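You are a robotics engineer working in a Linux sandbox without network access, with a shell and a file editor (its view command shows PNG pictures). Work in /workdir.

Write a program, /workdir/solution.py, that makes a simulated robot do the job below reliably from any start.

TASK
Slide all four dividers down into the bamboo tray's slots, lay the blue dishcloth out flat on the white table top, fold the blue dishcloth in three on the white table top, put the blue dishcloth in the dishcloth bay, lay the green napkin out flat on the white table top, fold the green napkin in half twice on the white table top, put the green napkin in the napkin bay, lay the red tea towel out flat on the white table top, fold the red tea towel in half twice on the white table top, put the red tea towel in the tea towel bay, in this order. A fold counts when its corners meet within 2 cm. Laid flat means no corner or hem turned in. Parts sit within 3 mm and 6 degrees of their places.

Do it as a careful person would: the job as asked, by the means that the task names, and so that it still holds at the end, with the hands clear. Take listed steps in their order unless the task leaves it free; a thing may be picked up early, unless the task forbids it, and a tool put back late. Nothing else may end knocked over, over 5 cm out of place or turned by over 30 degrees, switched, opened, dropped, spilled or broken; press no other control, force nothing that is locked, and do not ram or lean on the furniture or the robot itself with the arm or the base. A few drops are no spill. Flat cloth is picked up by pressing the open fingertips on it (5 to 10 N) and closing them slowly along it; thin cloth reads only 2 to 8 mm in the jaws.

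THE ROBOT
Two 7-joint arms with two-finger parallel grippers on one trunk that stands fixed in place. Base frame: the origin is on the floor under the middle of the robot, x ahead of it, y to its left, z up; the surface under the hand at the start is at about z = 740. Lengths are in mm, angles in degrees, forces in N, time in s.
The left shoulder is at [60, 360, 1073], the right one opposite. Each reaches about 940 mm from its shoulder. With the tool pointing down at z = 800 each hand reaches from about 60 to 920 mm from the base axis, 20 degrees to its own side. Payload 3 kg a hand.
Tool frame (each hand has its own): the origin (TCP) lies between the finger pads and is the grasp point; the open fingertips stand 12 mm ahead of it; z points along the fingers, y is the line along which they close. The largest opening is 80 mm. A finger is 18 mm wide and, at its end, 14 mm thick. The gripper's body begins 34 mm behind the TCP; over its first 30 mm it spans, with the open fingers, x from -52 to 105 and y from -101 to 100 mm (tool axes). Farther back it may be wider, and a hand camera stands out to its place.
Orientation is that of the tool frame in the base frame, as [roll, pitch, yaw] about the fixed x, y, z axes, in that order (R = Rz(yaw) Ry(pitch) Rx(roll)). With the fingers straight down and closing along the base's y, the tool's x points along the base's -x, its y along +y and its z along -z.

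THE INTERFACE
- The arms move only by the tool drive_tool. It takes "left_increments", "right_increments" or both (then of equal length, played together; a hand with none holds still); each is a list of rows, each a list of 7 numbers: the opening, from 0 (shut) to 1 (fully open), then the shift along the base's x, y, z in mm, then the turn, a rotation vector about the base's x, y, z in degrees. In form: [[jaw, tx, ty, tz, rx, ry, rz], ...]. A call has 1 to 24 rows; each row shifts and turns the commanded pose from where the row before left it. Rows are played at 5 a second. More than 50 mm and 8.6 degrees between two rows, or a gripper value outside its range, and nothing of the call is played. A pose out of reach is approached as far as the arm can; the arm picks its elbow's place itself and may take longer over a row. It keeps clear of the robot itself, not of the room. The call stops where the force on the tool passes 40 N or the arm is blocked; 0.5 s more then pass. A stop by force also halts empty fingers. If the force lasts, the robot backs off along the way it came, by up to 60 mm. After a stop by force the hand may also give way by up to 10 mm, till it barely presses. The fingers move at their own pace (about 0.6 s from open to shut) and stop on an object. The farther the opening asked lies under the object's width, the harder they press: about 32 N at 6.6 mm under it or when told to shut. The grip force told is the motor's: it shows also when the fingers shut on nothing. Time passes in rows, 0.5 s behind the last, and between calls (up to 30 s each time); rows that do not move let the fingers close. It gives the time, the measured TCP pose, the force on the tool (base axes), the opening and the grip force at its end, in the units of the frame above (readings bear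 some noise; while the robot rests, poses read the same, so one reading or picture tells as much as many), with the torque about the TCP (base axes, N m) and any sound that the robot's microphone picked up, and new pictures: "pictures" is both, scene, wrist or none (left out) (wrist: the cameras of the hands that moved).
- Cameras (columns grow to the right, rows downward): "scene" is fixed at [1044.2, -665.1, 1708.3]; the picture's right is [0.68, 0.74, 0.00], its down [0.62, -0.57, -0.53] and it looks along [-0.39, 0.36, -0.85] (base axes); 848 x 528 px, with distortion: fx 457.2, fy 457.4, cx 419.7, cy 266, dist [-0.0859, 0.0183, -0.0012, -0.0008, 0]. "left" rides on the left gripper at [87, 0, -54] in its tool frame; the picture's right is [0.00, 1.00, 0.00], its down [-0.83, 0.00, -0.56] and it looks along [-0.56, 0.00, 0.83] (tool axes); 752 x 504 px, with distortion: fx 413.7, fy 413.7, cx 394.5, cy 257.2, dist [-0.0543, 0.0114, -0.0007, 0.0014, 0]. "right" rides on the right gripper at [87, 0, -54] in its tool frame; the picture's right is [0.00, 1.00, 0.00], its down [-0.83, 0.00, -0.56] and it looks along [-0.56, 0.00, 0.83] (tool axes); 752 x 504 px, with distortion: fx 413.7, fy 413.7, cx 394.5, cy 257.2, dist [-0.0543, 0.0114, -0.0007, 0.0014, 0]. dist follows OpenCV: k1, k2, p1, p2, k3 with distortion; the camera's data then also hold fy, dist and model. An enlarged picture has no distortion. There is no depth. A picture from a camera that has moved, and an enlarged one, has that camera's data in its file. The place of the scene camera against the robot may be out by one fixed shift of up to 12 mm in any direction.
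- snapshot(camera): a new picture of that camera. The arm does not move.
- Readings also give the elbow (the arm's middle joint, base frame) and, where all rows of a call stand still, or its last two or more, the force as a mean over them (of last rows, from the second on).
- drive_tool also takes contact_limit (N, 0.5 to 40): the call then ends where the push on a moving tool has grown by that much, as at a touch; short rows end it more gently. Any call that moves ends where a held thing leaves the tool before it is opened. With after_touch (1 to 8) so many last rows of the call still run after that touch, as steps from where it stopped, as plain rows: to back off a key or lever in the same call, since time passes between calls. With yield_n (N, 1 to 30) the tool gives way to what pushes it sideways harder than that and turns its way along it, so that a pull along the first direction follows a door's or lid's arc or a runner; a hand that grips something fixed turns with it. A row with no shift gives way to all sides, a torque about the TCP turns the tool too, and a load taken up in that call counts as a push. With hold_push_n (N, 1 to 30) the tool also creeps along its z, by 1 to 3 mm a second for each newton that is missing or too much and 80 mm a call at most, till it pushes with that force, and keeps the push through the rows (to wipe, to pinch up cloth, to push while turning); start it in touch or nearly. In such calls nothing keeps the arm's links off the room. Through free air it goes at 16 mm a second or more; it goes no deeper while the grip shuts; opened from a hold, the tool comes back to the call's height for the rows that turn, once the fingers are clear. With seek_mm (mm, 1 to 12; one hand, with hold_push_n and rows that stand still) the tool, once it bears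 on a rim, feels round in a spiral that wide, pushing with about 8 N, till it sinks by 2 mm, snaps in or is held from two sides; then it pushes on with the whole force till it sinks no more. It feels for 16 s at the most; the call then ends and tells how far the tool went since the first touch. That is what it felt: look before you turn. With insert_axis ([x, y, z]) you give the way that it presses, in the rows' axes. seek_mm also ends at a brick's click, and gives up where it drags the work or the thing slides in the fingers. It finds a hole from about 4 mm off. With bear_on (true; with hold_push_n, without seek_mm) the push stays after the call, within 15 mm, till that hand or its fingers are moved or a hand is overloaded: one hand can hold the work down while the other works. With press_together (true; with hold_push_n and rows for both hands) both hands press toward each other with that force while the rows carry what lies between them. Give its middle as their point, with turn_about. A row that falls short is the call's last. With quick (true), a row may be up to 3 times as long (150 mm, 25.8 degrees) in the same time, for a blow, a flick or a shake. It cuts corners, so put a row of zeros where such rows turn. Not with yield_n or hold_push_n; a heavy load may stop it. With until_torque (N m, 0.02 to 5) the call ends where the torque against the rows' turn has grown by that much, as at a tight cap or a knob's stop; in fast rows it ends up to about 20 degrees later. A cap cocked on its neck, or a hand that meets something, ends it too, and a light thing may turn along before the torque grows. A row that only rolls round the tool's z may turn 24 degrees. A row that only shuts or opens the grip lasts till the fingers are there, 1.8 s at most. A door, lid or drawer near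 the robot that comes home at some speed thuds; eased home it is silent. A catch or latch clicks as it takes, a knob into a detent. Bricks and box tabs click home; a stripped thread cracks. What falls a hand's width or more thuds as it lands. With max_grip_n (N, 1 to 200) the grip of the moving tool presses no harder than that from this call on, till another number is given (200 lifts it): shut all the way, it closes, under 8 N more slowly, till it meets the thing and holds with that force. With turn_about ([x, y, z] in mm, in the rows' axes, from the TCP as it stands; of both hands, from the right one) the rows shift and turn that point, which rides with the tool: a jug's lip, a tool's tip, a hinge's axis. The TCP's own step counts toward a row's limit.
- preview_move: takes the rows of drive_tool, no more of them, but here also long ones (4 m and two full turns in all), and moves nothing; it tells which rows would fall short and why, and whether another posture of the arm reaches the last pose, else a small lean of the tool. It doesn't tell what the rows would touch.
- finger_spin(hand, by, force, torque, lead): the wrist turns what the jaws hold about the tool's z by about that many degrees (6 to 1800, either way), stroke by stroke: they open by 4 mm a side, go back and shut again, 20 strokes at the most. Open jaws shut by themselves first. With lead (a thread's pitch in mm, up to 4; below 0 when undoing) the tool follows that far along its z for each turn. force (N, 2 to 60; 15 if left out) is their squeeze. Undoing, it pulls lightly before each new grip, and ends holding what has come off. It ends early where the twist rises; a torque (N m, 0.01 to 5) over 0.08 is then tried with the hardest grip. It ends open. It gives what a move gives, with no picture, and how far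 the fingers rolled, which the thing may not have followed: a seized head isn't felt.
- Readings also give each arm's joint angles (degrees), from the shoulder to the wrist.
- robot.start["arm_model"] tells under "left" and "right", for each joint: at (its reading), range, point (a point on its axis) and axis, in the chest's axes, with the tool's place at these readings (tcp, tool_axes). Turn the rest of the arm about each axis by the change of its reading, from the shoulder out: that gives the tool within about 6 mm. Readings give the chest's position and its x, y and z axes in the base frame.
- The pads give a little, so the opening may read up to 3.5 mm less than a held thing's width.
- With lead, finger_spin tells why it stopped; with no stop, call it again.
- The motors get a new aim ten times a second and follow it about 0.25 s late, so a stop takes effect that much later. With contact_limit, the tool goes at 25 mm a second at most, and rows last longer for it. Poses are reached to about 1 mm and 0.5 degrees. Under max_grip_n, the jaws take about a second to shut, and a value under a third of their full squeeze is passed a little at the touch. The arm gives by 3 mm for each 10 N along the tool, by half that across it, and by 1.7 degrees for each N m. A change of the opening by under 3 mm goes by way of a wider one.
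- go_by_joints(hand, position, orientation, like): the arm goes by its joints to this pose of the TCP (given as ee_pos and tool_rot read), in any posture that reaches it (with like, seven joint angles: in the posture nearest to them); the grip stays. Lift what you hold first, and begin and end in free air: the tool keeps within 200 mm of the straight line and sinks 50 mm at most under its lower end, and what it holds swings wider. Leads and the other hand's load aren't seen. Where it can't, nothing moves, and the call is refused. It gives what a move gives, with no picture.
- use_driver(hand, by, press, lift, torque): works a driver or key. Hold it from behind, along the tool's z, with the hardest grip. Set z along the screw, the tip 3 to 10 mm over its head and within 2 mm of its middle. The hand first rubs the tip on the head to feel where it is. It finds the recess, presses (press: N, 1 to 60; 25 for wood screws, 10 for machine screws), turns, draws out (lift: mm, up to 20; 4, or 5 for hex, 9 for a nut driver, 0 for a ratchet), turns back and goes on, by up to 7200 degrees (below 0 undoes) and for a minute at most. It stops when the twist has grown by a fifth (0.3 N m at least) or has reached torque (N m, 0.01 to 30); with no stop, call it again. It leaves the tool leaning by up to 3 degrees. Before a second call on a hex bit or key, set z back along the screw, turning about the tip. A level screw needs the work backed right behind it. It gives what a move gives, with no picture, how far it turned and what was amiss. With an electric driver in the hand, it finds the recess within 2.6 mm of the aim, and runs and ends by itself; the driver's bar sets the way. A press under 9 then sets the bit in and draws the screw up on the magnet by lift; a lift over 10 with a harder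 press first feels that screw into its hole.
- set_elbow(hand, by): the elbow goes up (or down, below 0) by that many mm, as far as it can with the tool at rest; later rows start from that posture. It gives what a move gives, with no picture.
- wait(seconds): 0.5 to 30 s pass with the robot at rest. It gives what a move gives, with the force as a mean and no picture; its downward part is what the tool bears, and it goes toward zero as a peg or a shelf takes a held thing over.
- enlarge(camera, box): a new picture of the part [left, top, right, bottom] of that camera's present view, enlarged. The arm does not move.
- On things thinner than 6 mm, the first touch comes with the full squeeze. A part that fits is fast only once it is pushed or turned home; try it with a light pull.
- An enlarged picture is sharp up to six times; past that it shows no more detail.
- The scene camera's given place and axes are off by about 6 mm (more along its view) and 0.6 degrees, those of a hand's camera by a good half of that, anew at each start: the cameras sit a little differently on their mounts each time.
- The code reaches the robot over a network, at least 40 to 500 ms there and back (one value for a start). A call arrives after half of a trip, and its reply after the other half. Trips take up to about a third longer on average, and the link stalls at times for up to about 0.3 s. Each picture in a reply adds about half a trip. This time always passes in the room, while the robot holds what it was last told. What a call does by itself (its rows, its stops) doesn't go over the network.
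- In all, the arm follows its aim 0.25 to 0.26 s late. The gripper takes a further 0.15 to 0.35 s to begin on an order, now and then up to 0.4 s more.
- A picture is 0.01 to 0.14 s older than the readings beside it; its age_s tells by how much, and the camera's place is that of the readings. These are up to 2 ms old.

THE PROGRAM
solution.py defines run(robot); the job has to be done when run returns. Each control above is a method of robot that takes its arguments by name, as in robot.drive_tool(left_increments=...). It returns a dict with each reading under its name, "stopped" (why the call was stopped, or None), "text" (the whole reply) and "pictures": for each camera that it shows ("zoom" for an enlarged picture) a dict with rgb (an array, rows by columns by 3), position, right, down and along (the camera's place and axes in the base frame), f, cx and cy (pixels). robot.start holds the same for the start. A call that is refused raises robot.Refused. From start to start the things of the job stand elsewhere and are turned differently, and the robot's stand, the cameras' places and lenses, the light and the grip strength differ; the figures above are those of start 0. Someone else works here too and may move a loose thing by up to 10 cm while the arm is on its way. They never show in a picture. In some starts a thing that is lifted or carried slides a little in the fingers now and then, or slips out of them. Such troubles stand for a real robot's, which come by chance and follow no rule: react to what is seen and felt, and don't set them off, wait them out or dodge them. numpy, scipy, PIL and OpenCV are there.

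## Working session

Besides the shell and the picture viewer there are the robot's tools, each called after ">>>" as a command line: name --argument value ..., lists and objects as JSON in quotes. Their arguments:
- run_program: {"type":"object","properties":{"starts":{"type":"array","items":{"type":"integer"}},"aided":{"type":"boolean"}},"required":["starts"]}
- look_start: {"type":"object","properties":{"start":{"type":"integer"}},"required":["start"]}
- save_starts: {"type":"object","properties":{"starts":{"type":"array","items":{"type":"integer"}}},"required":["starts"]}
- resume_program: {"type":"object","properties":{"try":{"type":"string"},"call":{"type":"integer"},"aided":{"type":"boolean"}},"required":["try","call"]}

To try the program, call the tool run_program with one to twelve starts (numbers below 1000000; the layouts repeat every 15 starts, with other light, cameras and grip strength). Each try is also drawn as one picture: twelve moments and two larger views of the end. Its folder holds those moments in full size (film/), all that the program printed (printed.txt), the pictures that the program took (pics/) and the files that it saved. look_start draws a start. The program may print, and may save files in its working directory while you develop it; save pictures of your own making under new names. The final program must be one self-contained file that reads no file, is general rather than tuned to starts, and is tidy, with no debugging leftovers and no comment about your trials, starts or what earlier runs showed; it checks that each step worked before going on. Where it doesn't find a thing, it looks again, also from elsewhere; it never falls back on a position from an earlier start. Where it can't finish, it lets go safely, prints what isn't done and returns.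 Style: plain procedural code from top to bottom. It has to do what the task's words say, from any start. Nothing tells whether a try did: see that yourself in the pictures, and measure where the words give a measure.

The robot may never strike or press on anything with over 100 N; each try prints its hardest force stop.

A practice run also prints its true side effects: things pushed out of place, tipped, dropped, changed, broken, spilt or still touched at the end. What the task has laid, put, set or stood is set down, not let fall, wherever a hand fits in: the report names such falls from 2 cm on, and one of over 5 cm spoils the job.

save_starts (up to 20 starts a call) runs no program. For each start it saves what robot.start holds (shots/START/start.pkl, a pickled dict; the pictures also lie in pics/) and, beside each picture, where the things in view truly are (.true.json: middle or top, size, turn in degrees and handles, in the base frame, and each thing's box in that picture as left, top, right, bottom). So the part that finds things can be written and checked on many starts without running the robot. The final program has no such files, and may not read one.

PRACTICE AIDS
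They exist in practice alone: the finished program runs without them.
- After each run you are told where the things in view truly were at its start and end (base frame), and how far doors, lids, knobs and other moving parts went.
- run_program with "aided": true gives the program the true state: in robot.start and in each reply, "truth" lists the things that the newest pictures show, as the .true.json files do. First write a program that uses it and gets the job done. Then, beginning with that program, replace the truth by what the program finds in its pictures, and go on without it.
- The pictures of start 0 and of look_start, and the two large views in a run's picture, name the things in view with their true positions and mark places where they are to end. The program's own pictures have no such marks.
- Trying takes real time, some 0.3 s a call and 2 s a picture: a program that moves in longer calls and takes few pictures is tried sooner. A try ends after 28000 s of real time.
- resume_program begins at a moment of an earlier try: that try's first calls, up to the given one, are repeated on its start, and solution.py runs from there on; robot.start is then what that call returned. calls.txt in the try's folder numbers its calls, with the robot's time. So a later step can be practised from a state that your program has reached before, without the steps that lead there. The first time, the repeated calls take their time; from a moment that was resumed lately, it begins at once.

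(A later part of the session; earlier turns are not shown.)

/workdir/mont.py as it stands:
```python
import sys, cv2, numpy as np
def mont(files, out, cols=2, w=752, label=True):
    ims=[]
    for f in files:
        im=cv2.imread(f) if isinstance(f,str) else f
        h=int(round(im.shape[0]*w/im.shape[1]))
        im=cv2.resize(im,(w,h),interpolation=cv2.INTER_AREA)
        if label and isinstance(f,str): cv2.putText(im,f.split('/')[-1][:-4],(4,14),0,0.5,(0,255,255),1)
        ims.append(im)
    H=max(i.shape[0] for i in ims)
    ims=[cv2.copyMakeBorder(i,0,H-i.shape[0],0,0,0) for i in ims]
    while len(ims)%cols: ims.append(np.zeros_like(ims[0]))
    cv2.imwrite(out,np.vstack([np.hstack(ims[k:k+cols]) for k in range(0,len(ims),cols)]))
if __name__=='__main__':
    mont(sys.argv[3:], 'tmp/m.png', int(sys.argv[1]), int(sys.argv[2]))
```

View /workdir/tmp/m.png

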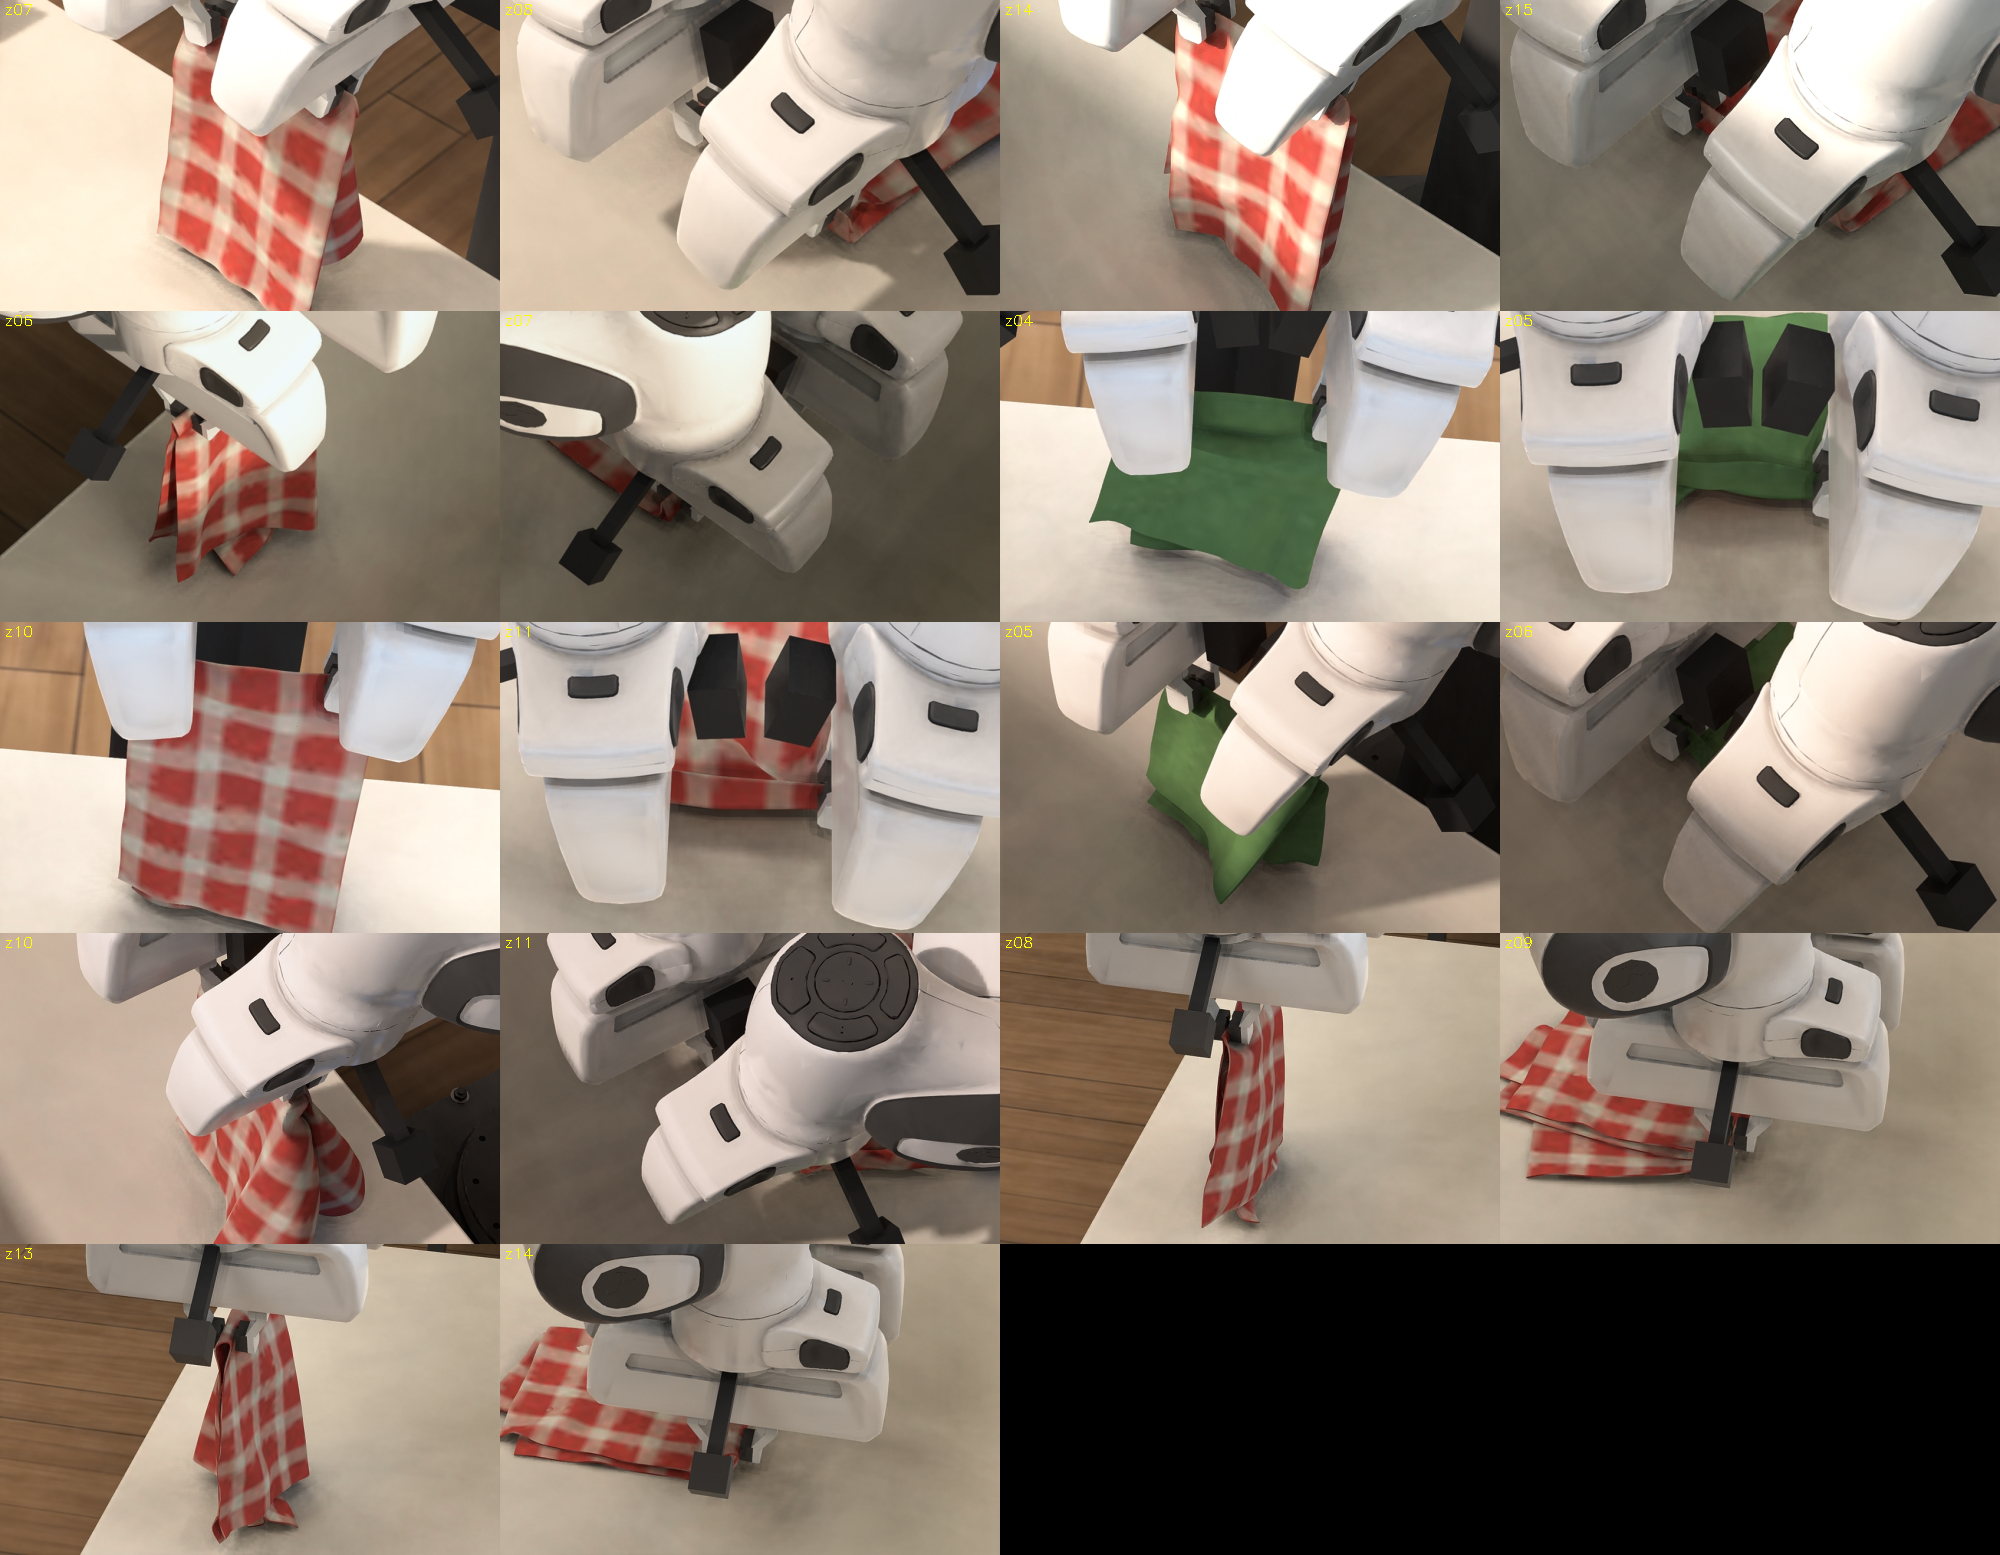

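```bash
cd /workdir; python3 mont.py 3 660 runs/032_start112/z04.png runs/032_start112/z05.png runs/032_start112/f28.png runs/032_start114/z05.png runs/032_start114/z06.png runs/032_start114/f25.png; sed -n '346,357p' runs/032_start112/calls.log | cut -c1-420
```

```text
346 real 2715 sim 883.4 drive_tool rows 11 {'quick': True} | l [632.6, 49.3, 838.3] [-179.8, 19.9, 136.5] f [0.0, -0.1, 0.6] w 56.1 j [8, 34, 19, 118, -15, 12, -7] | r [697.6, -12.5, 837.4] [179.9, 13.0, -43.8] f [-0.1, 0.0, 0.6] w 56.3 j [1, 58, 36, 75, -21, 60, -101] || stops so far: 2, the hardest at 40 N
347 real 2718 sim 884.9 drive_tool rows 4 {} | l [632.6, 49.9, 763.9] [-180.0, 19.9, 136.1] f [0.4, -0.6, -0.2] w 56.1 j [12, 44, 13, 114, -18, 5, -6] | r [698.2, -12.4, 762.9] [-179.7, 12.7, -43.7] f [0.1, 0.2, -0.2] w 56.3 j [3, 65, 34, 73, -23, 55, -102] || stops so far: 2, the hardest at 40 N
348 real 2725 sim 886.6 drive_tool rows 5 {'hold_push_n': 9} | l [635.9, 45.9, 756.0] [-180.0, 19.9, 136.1] f [-0.7, 0.45, 3.85] w 56.1 j [13, 45, 13, 112, -18, 5, -6] | r [697.5, -10.5, 755.6] [-179.9, 12.4, -43.8] f [-0.65, -1.14, 5.95] w 56.3 j [4, 66, 33, 72, -23, 54, -101] || stops so far: 2, the hardest at 40 N
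349 real 2742 sim 890.1 drive_tool rows 3 {'hold_push_n': 9} | l [637.1, 45.3, 756.1] [179.8, 20.1, 135.8] f [-0.44, 0.44, 8.84] w 2.5 j [13, 46, 13, 112, -18, 5, -6] | r [697.7, -9.7, 755.6] [-179.5, 12.2, -43.7] f [-0.12, -0.64, 9.03] w 2.6 j [4, 66, 33, 72, -23, 54, -101] || stops so far: 2, the hardest at 40 N
350 real 2761 sim 893.4 drive_tool rows 13 {} | l [579.8, 43.6, 873.5] [-179.8, 12.7, 90.0] f [1.0, -2.4, 0.9] w 2.4 j [-11, 31, 41, 119, -16, 32, -52] | r [578.0, -42.8, 873.5] [179.9, 13.2, -90.0] f [-0.6, 3.0, 0.3] w 2.6 j [-5, 29, 35, 120, -8, 30, -57] || stops so far: 2, the hardest at 40 N
351 real 2764 sim None enlarge rows 0 {'camera': 'scene', 'box': [427, 233, 587, 332]}
352 real 2795 sim 899.5 drive_tool rows 24 {} | l [692.8, 43.8, 768.8] [180.0, 12.8, 90.3] f [0.3, -0.7, -0.6] w 2.4 j [0, 55, 28, 90, -19, 35, -58] | r [693.5, -42.3, 768.9] [-179.9, 12.5, -89.9] f [-0.2, 0.0, 1.5] w 2.6 j [5, 54, 23, 90, -12, 35, -62] || stops so far: 2, the hardest at 40 N
353 real 2800 sim 900.5 drive_tool rows 2 {} | l [718.6, 44.2, 764.2] [180.0, 12.9, 90.3] f [0.3, -2.0, 1.3] w 2.5 j [2, 59, 28, 83, -18, 39, -60] | r [719.5, -41.3, 763.8] [-179.9, 12.6, -89.9] f [-1.4, 0.7, 0.7] w 2.6 j [6, 58, 23, 82, -12, 38, -63] || stops so far: 2, the hardest at 40 N
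354 real 2804 sim None enlarge rows 0 {'camera': 'scene', 'box': [432, 322, 572, 408]}
355 real 2812 sim 903.0 drive_tool rows 7 {} | l [746.9, 44.0, 763.5] [179.9, 12.5, 90.3] f [0.4, 0.14, 0.16] w 55.7 j [3, 64, 27, 73, -18, 43, -61] | r [748.5, -42.0, 763.9] [-180.0, 12.6, -89.9] f [0.05, -0.07, -0.2] w 56.6 j [7, 63, 23, 73, -12, 43, -65] || stops so far: 2, the hardest at 40 N
356 real 2815 sim 904.3 drive_tool rows 3 {} | l [747.1, 43.6, 853.9] [179.9, 12.4, 90.3] f [0.8, -0.2, -0.7] w 55.7 j [1, 54, 30, 77, -16, 49, -61] | r [747.7, -42.1, 853.9] [-180.0, 12.6, -89.9] f [0.0, 0.6, -0.3] w 56.6 j [5, 53, 25, 77, -10, 49, -64] || stops so far: 2, the hardest at 40 N
357 real 2822 sim 907.4 drive_tool rows 8 {'pictures': 'wrist', 'quick': True} | l [555.3, 2.6, 1046.4] [-179.9, -34.2, -0.2] f [-0.3, -0.6, 0.1] w 79.5 j [-2, 4, 40, 126, -48, 31, -105] | r [421.6, -469.7, 1050.3] [-179.7, -0.2, -179.9] f [-0.3, -0.1, -0.4] w 56.6 j [-25, -29, 8, 150, 4, 58, -20] || stops so far: 2, the hardest at 40 N
```

View /workdir/tmp/m.png

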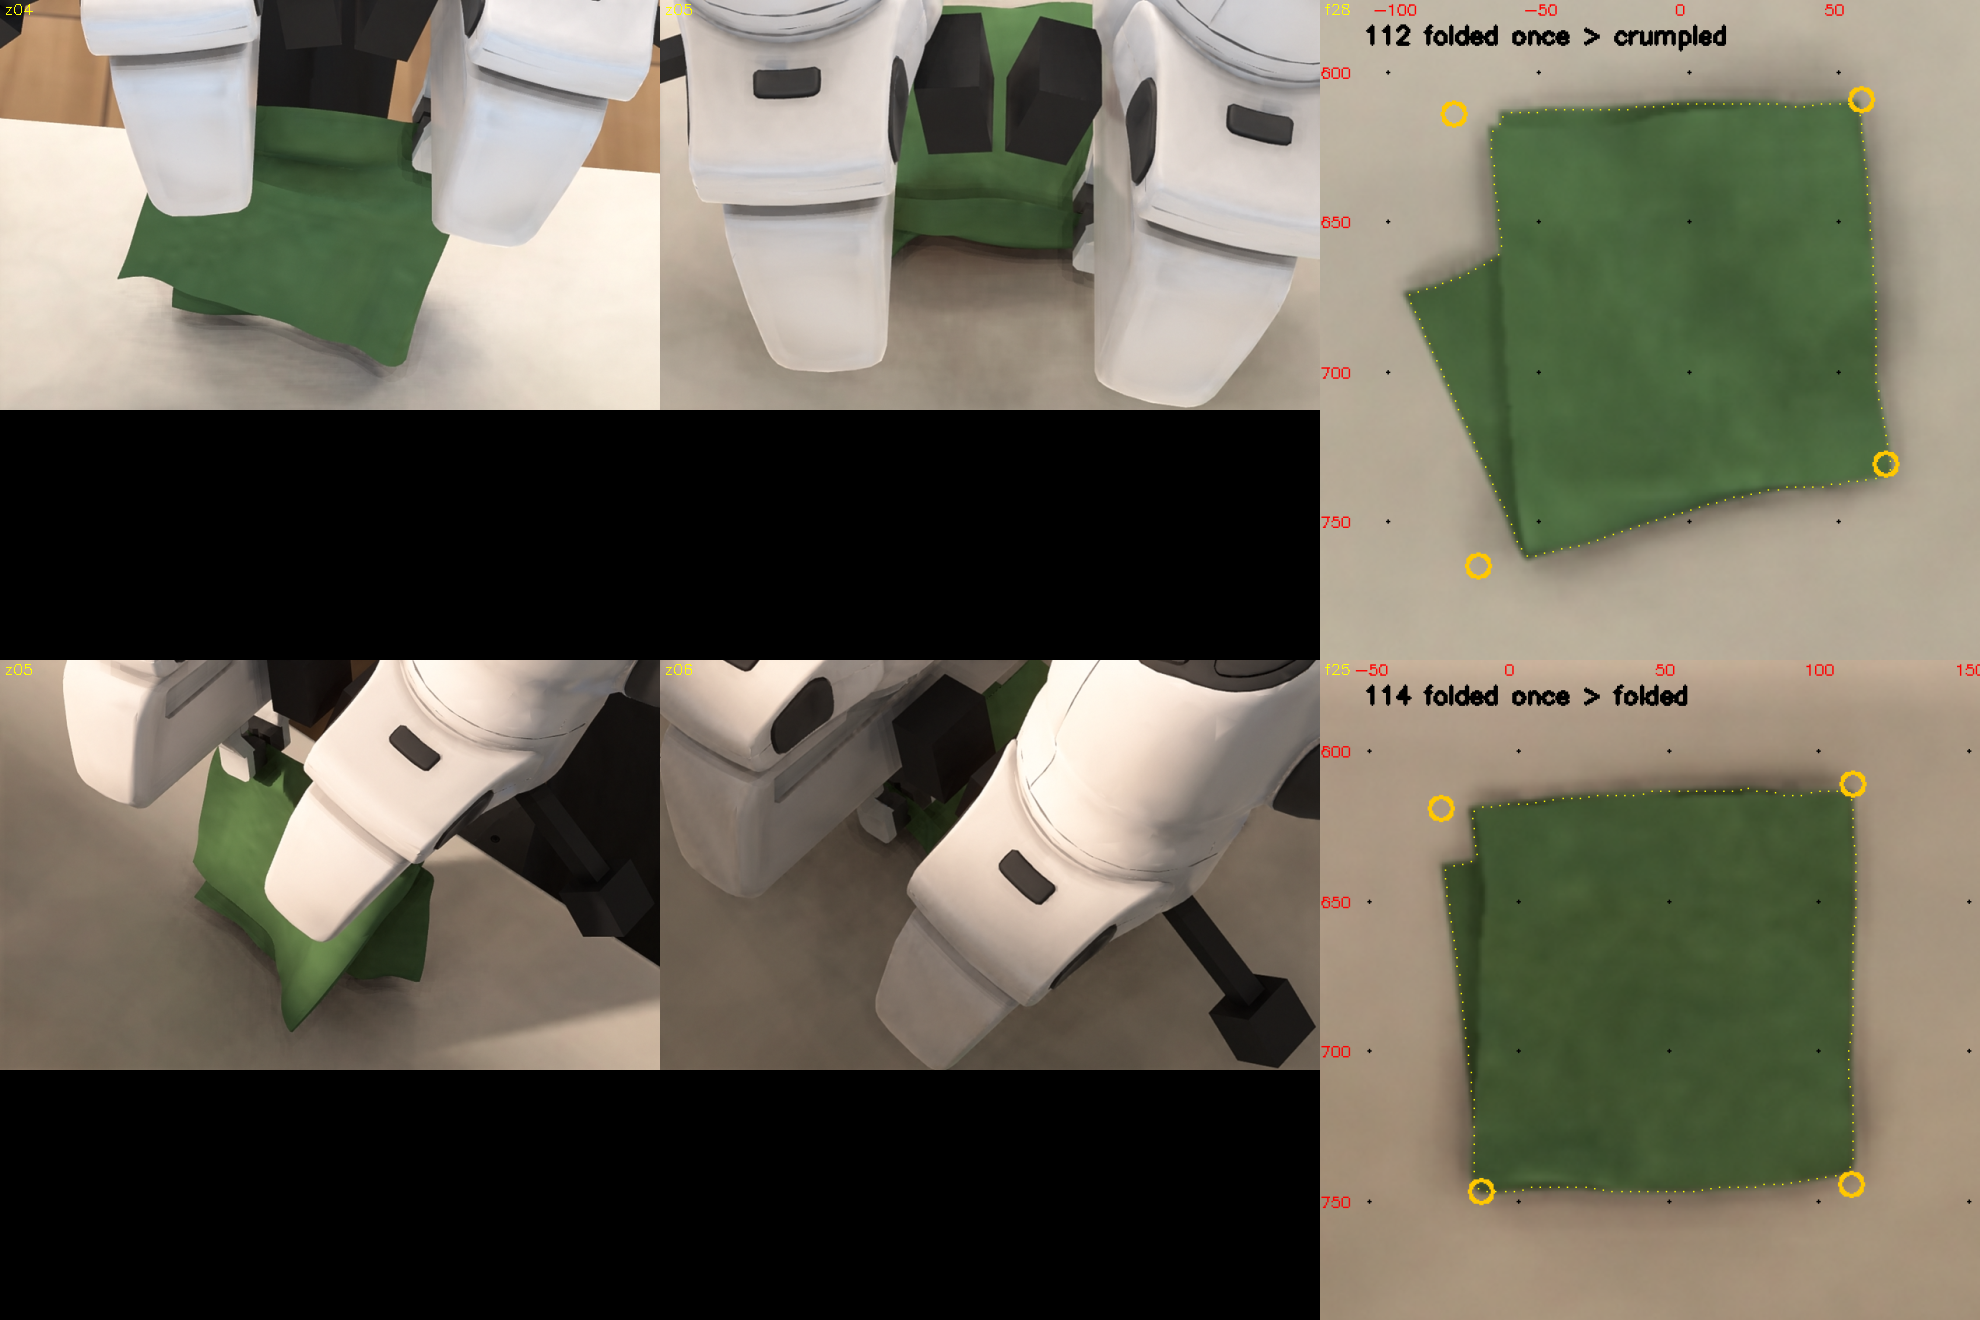

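```bash
cd /workdir; python3 mont.py 7 285 runs/032_start109/r1[7-9].png runs/032_start109/r2[0-9].png runs/032_start108/r1[89].png runs/032_start108/r2[0-9].png runs/032_start108/r3[01].png runs/032_start111/r1[7-9].png runs/032_start111/r2[0-9].png
```

```text
(no output)
```

View /workdir/tmp/m.png

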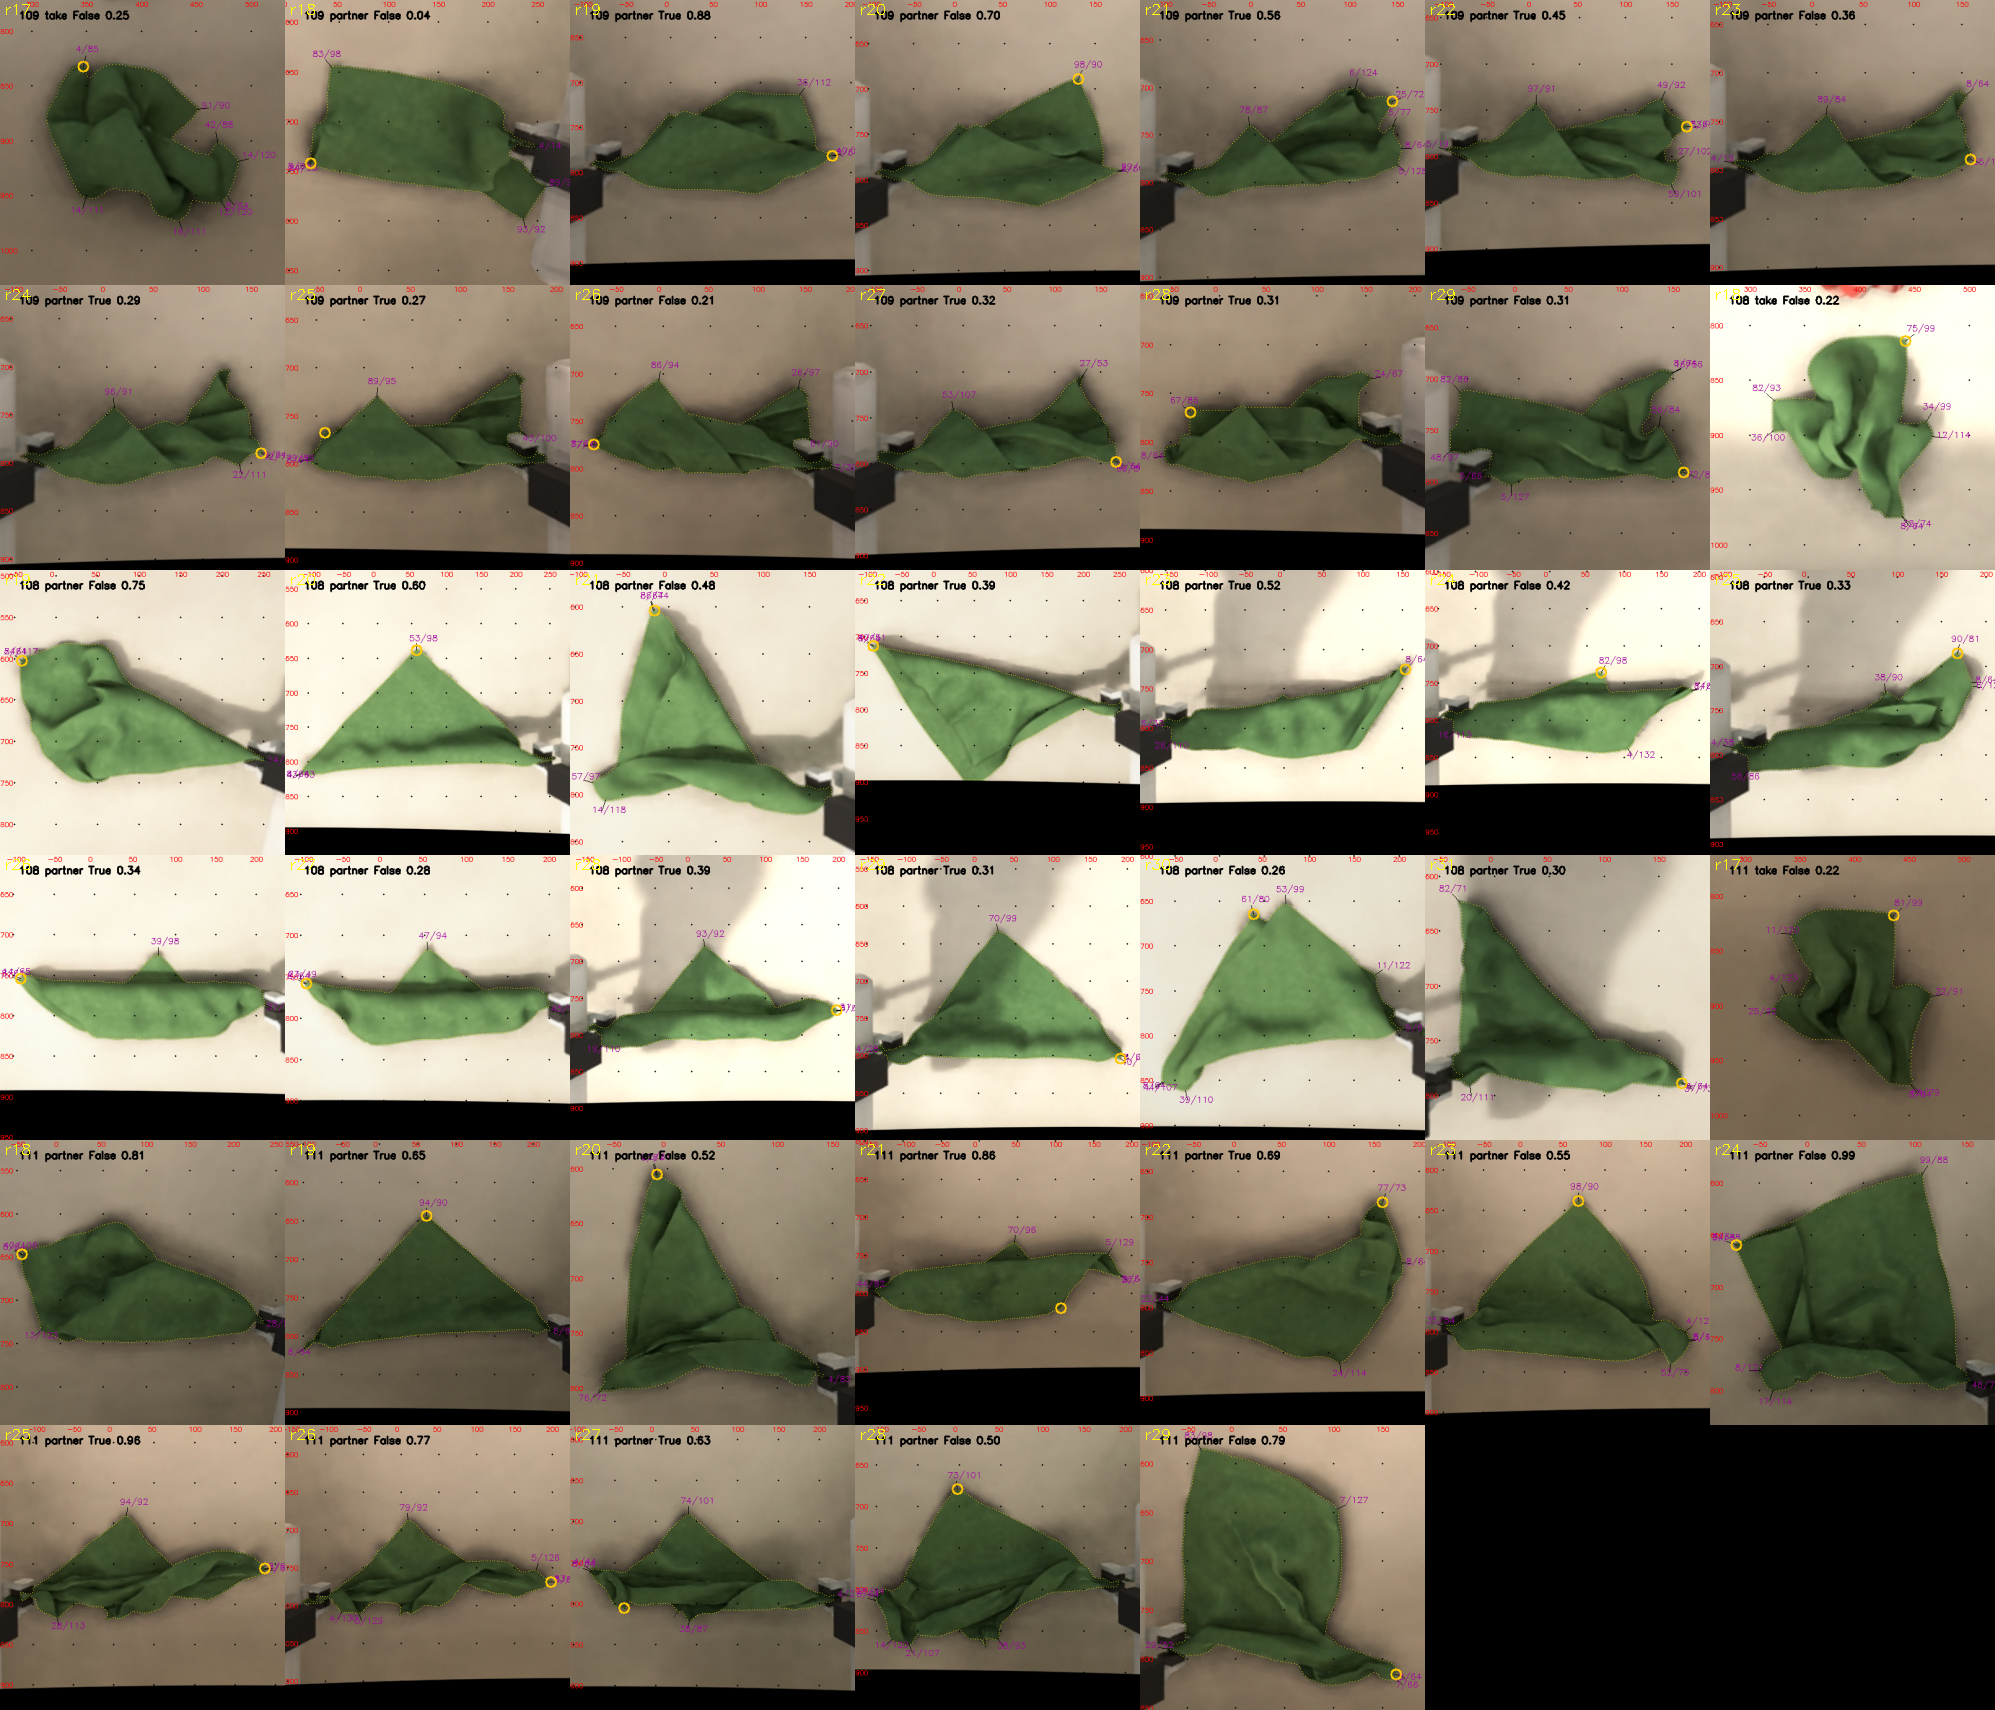

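```bash
cd /workdir; python3 mont.py 7 285 runs/032_start111/r3[0-7].png runs/032_start113/r2[6-9].png runs/032_start113/r3[0-8].png runs/032_start114/r3[2-9].png runs/032_start114/r4[0-3].png  runs/032_start115/r3[1-9].png 
```

```text
(no output)
```

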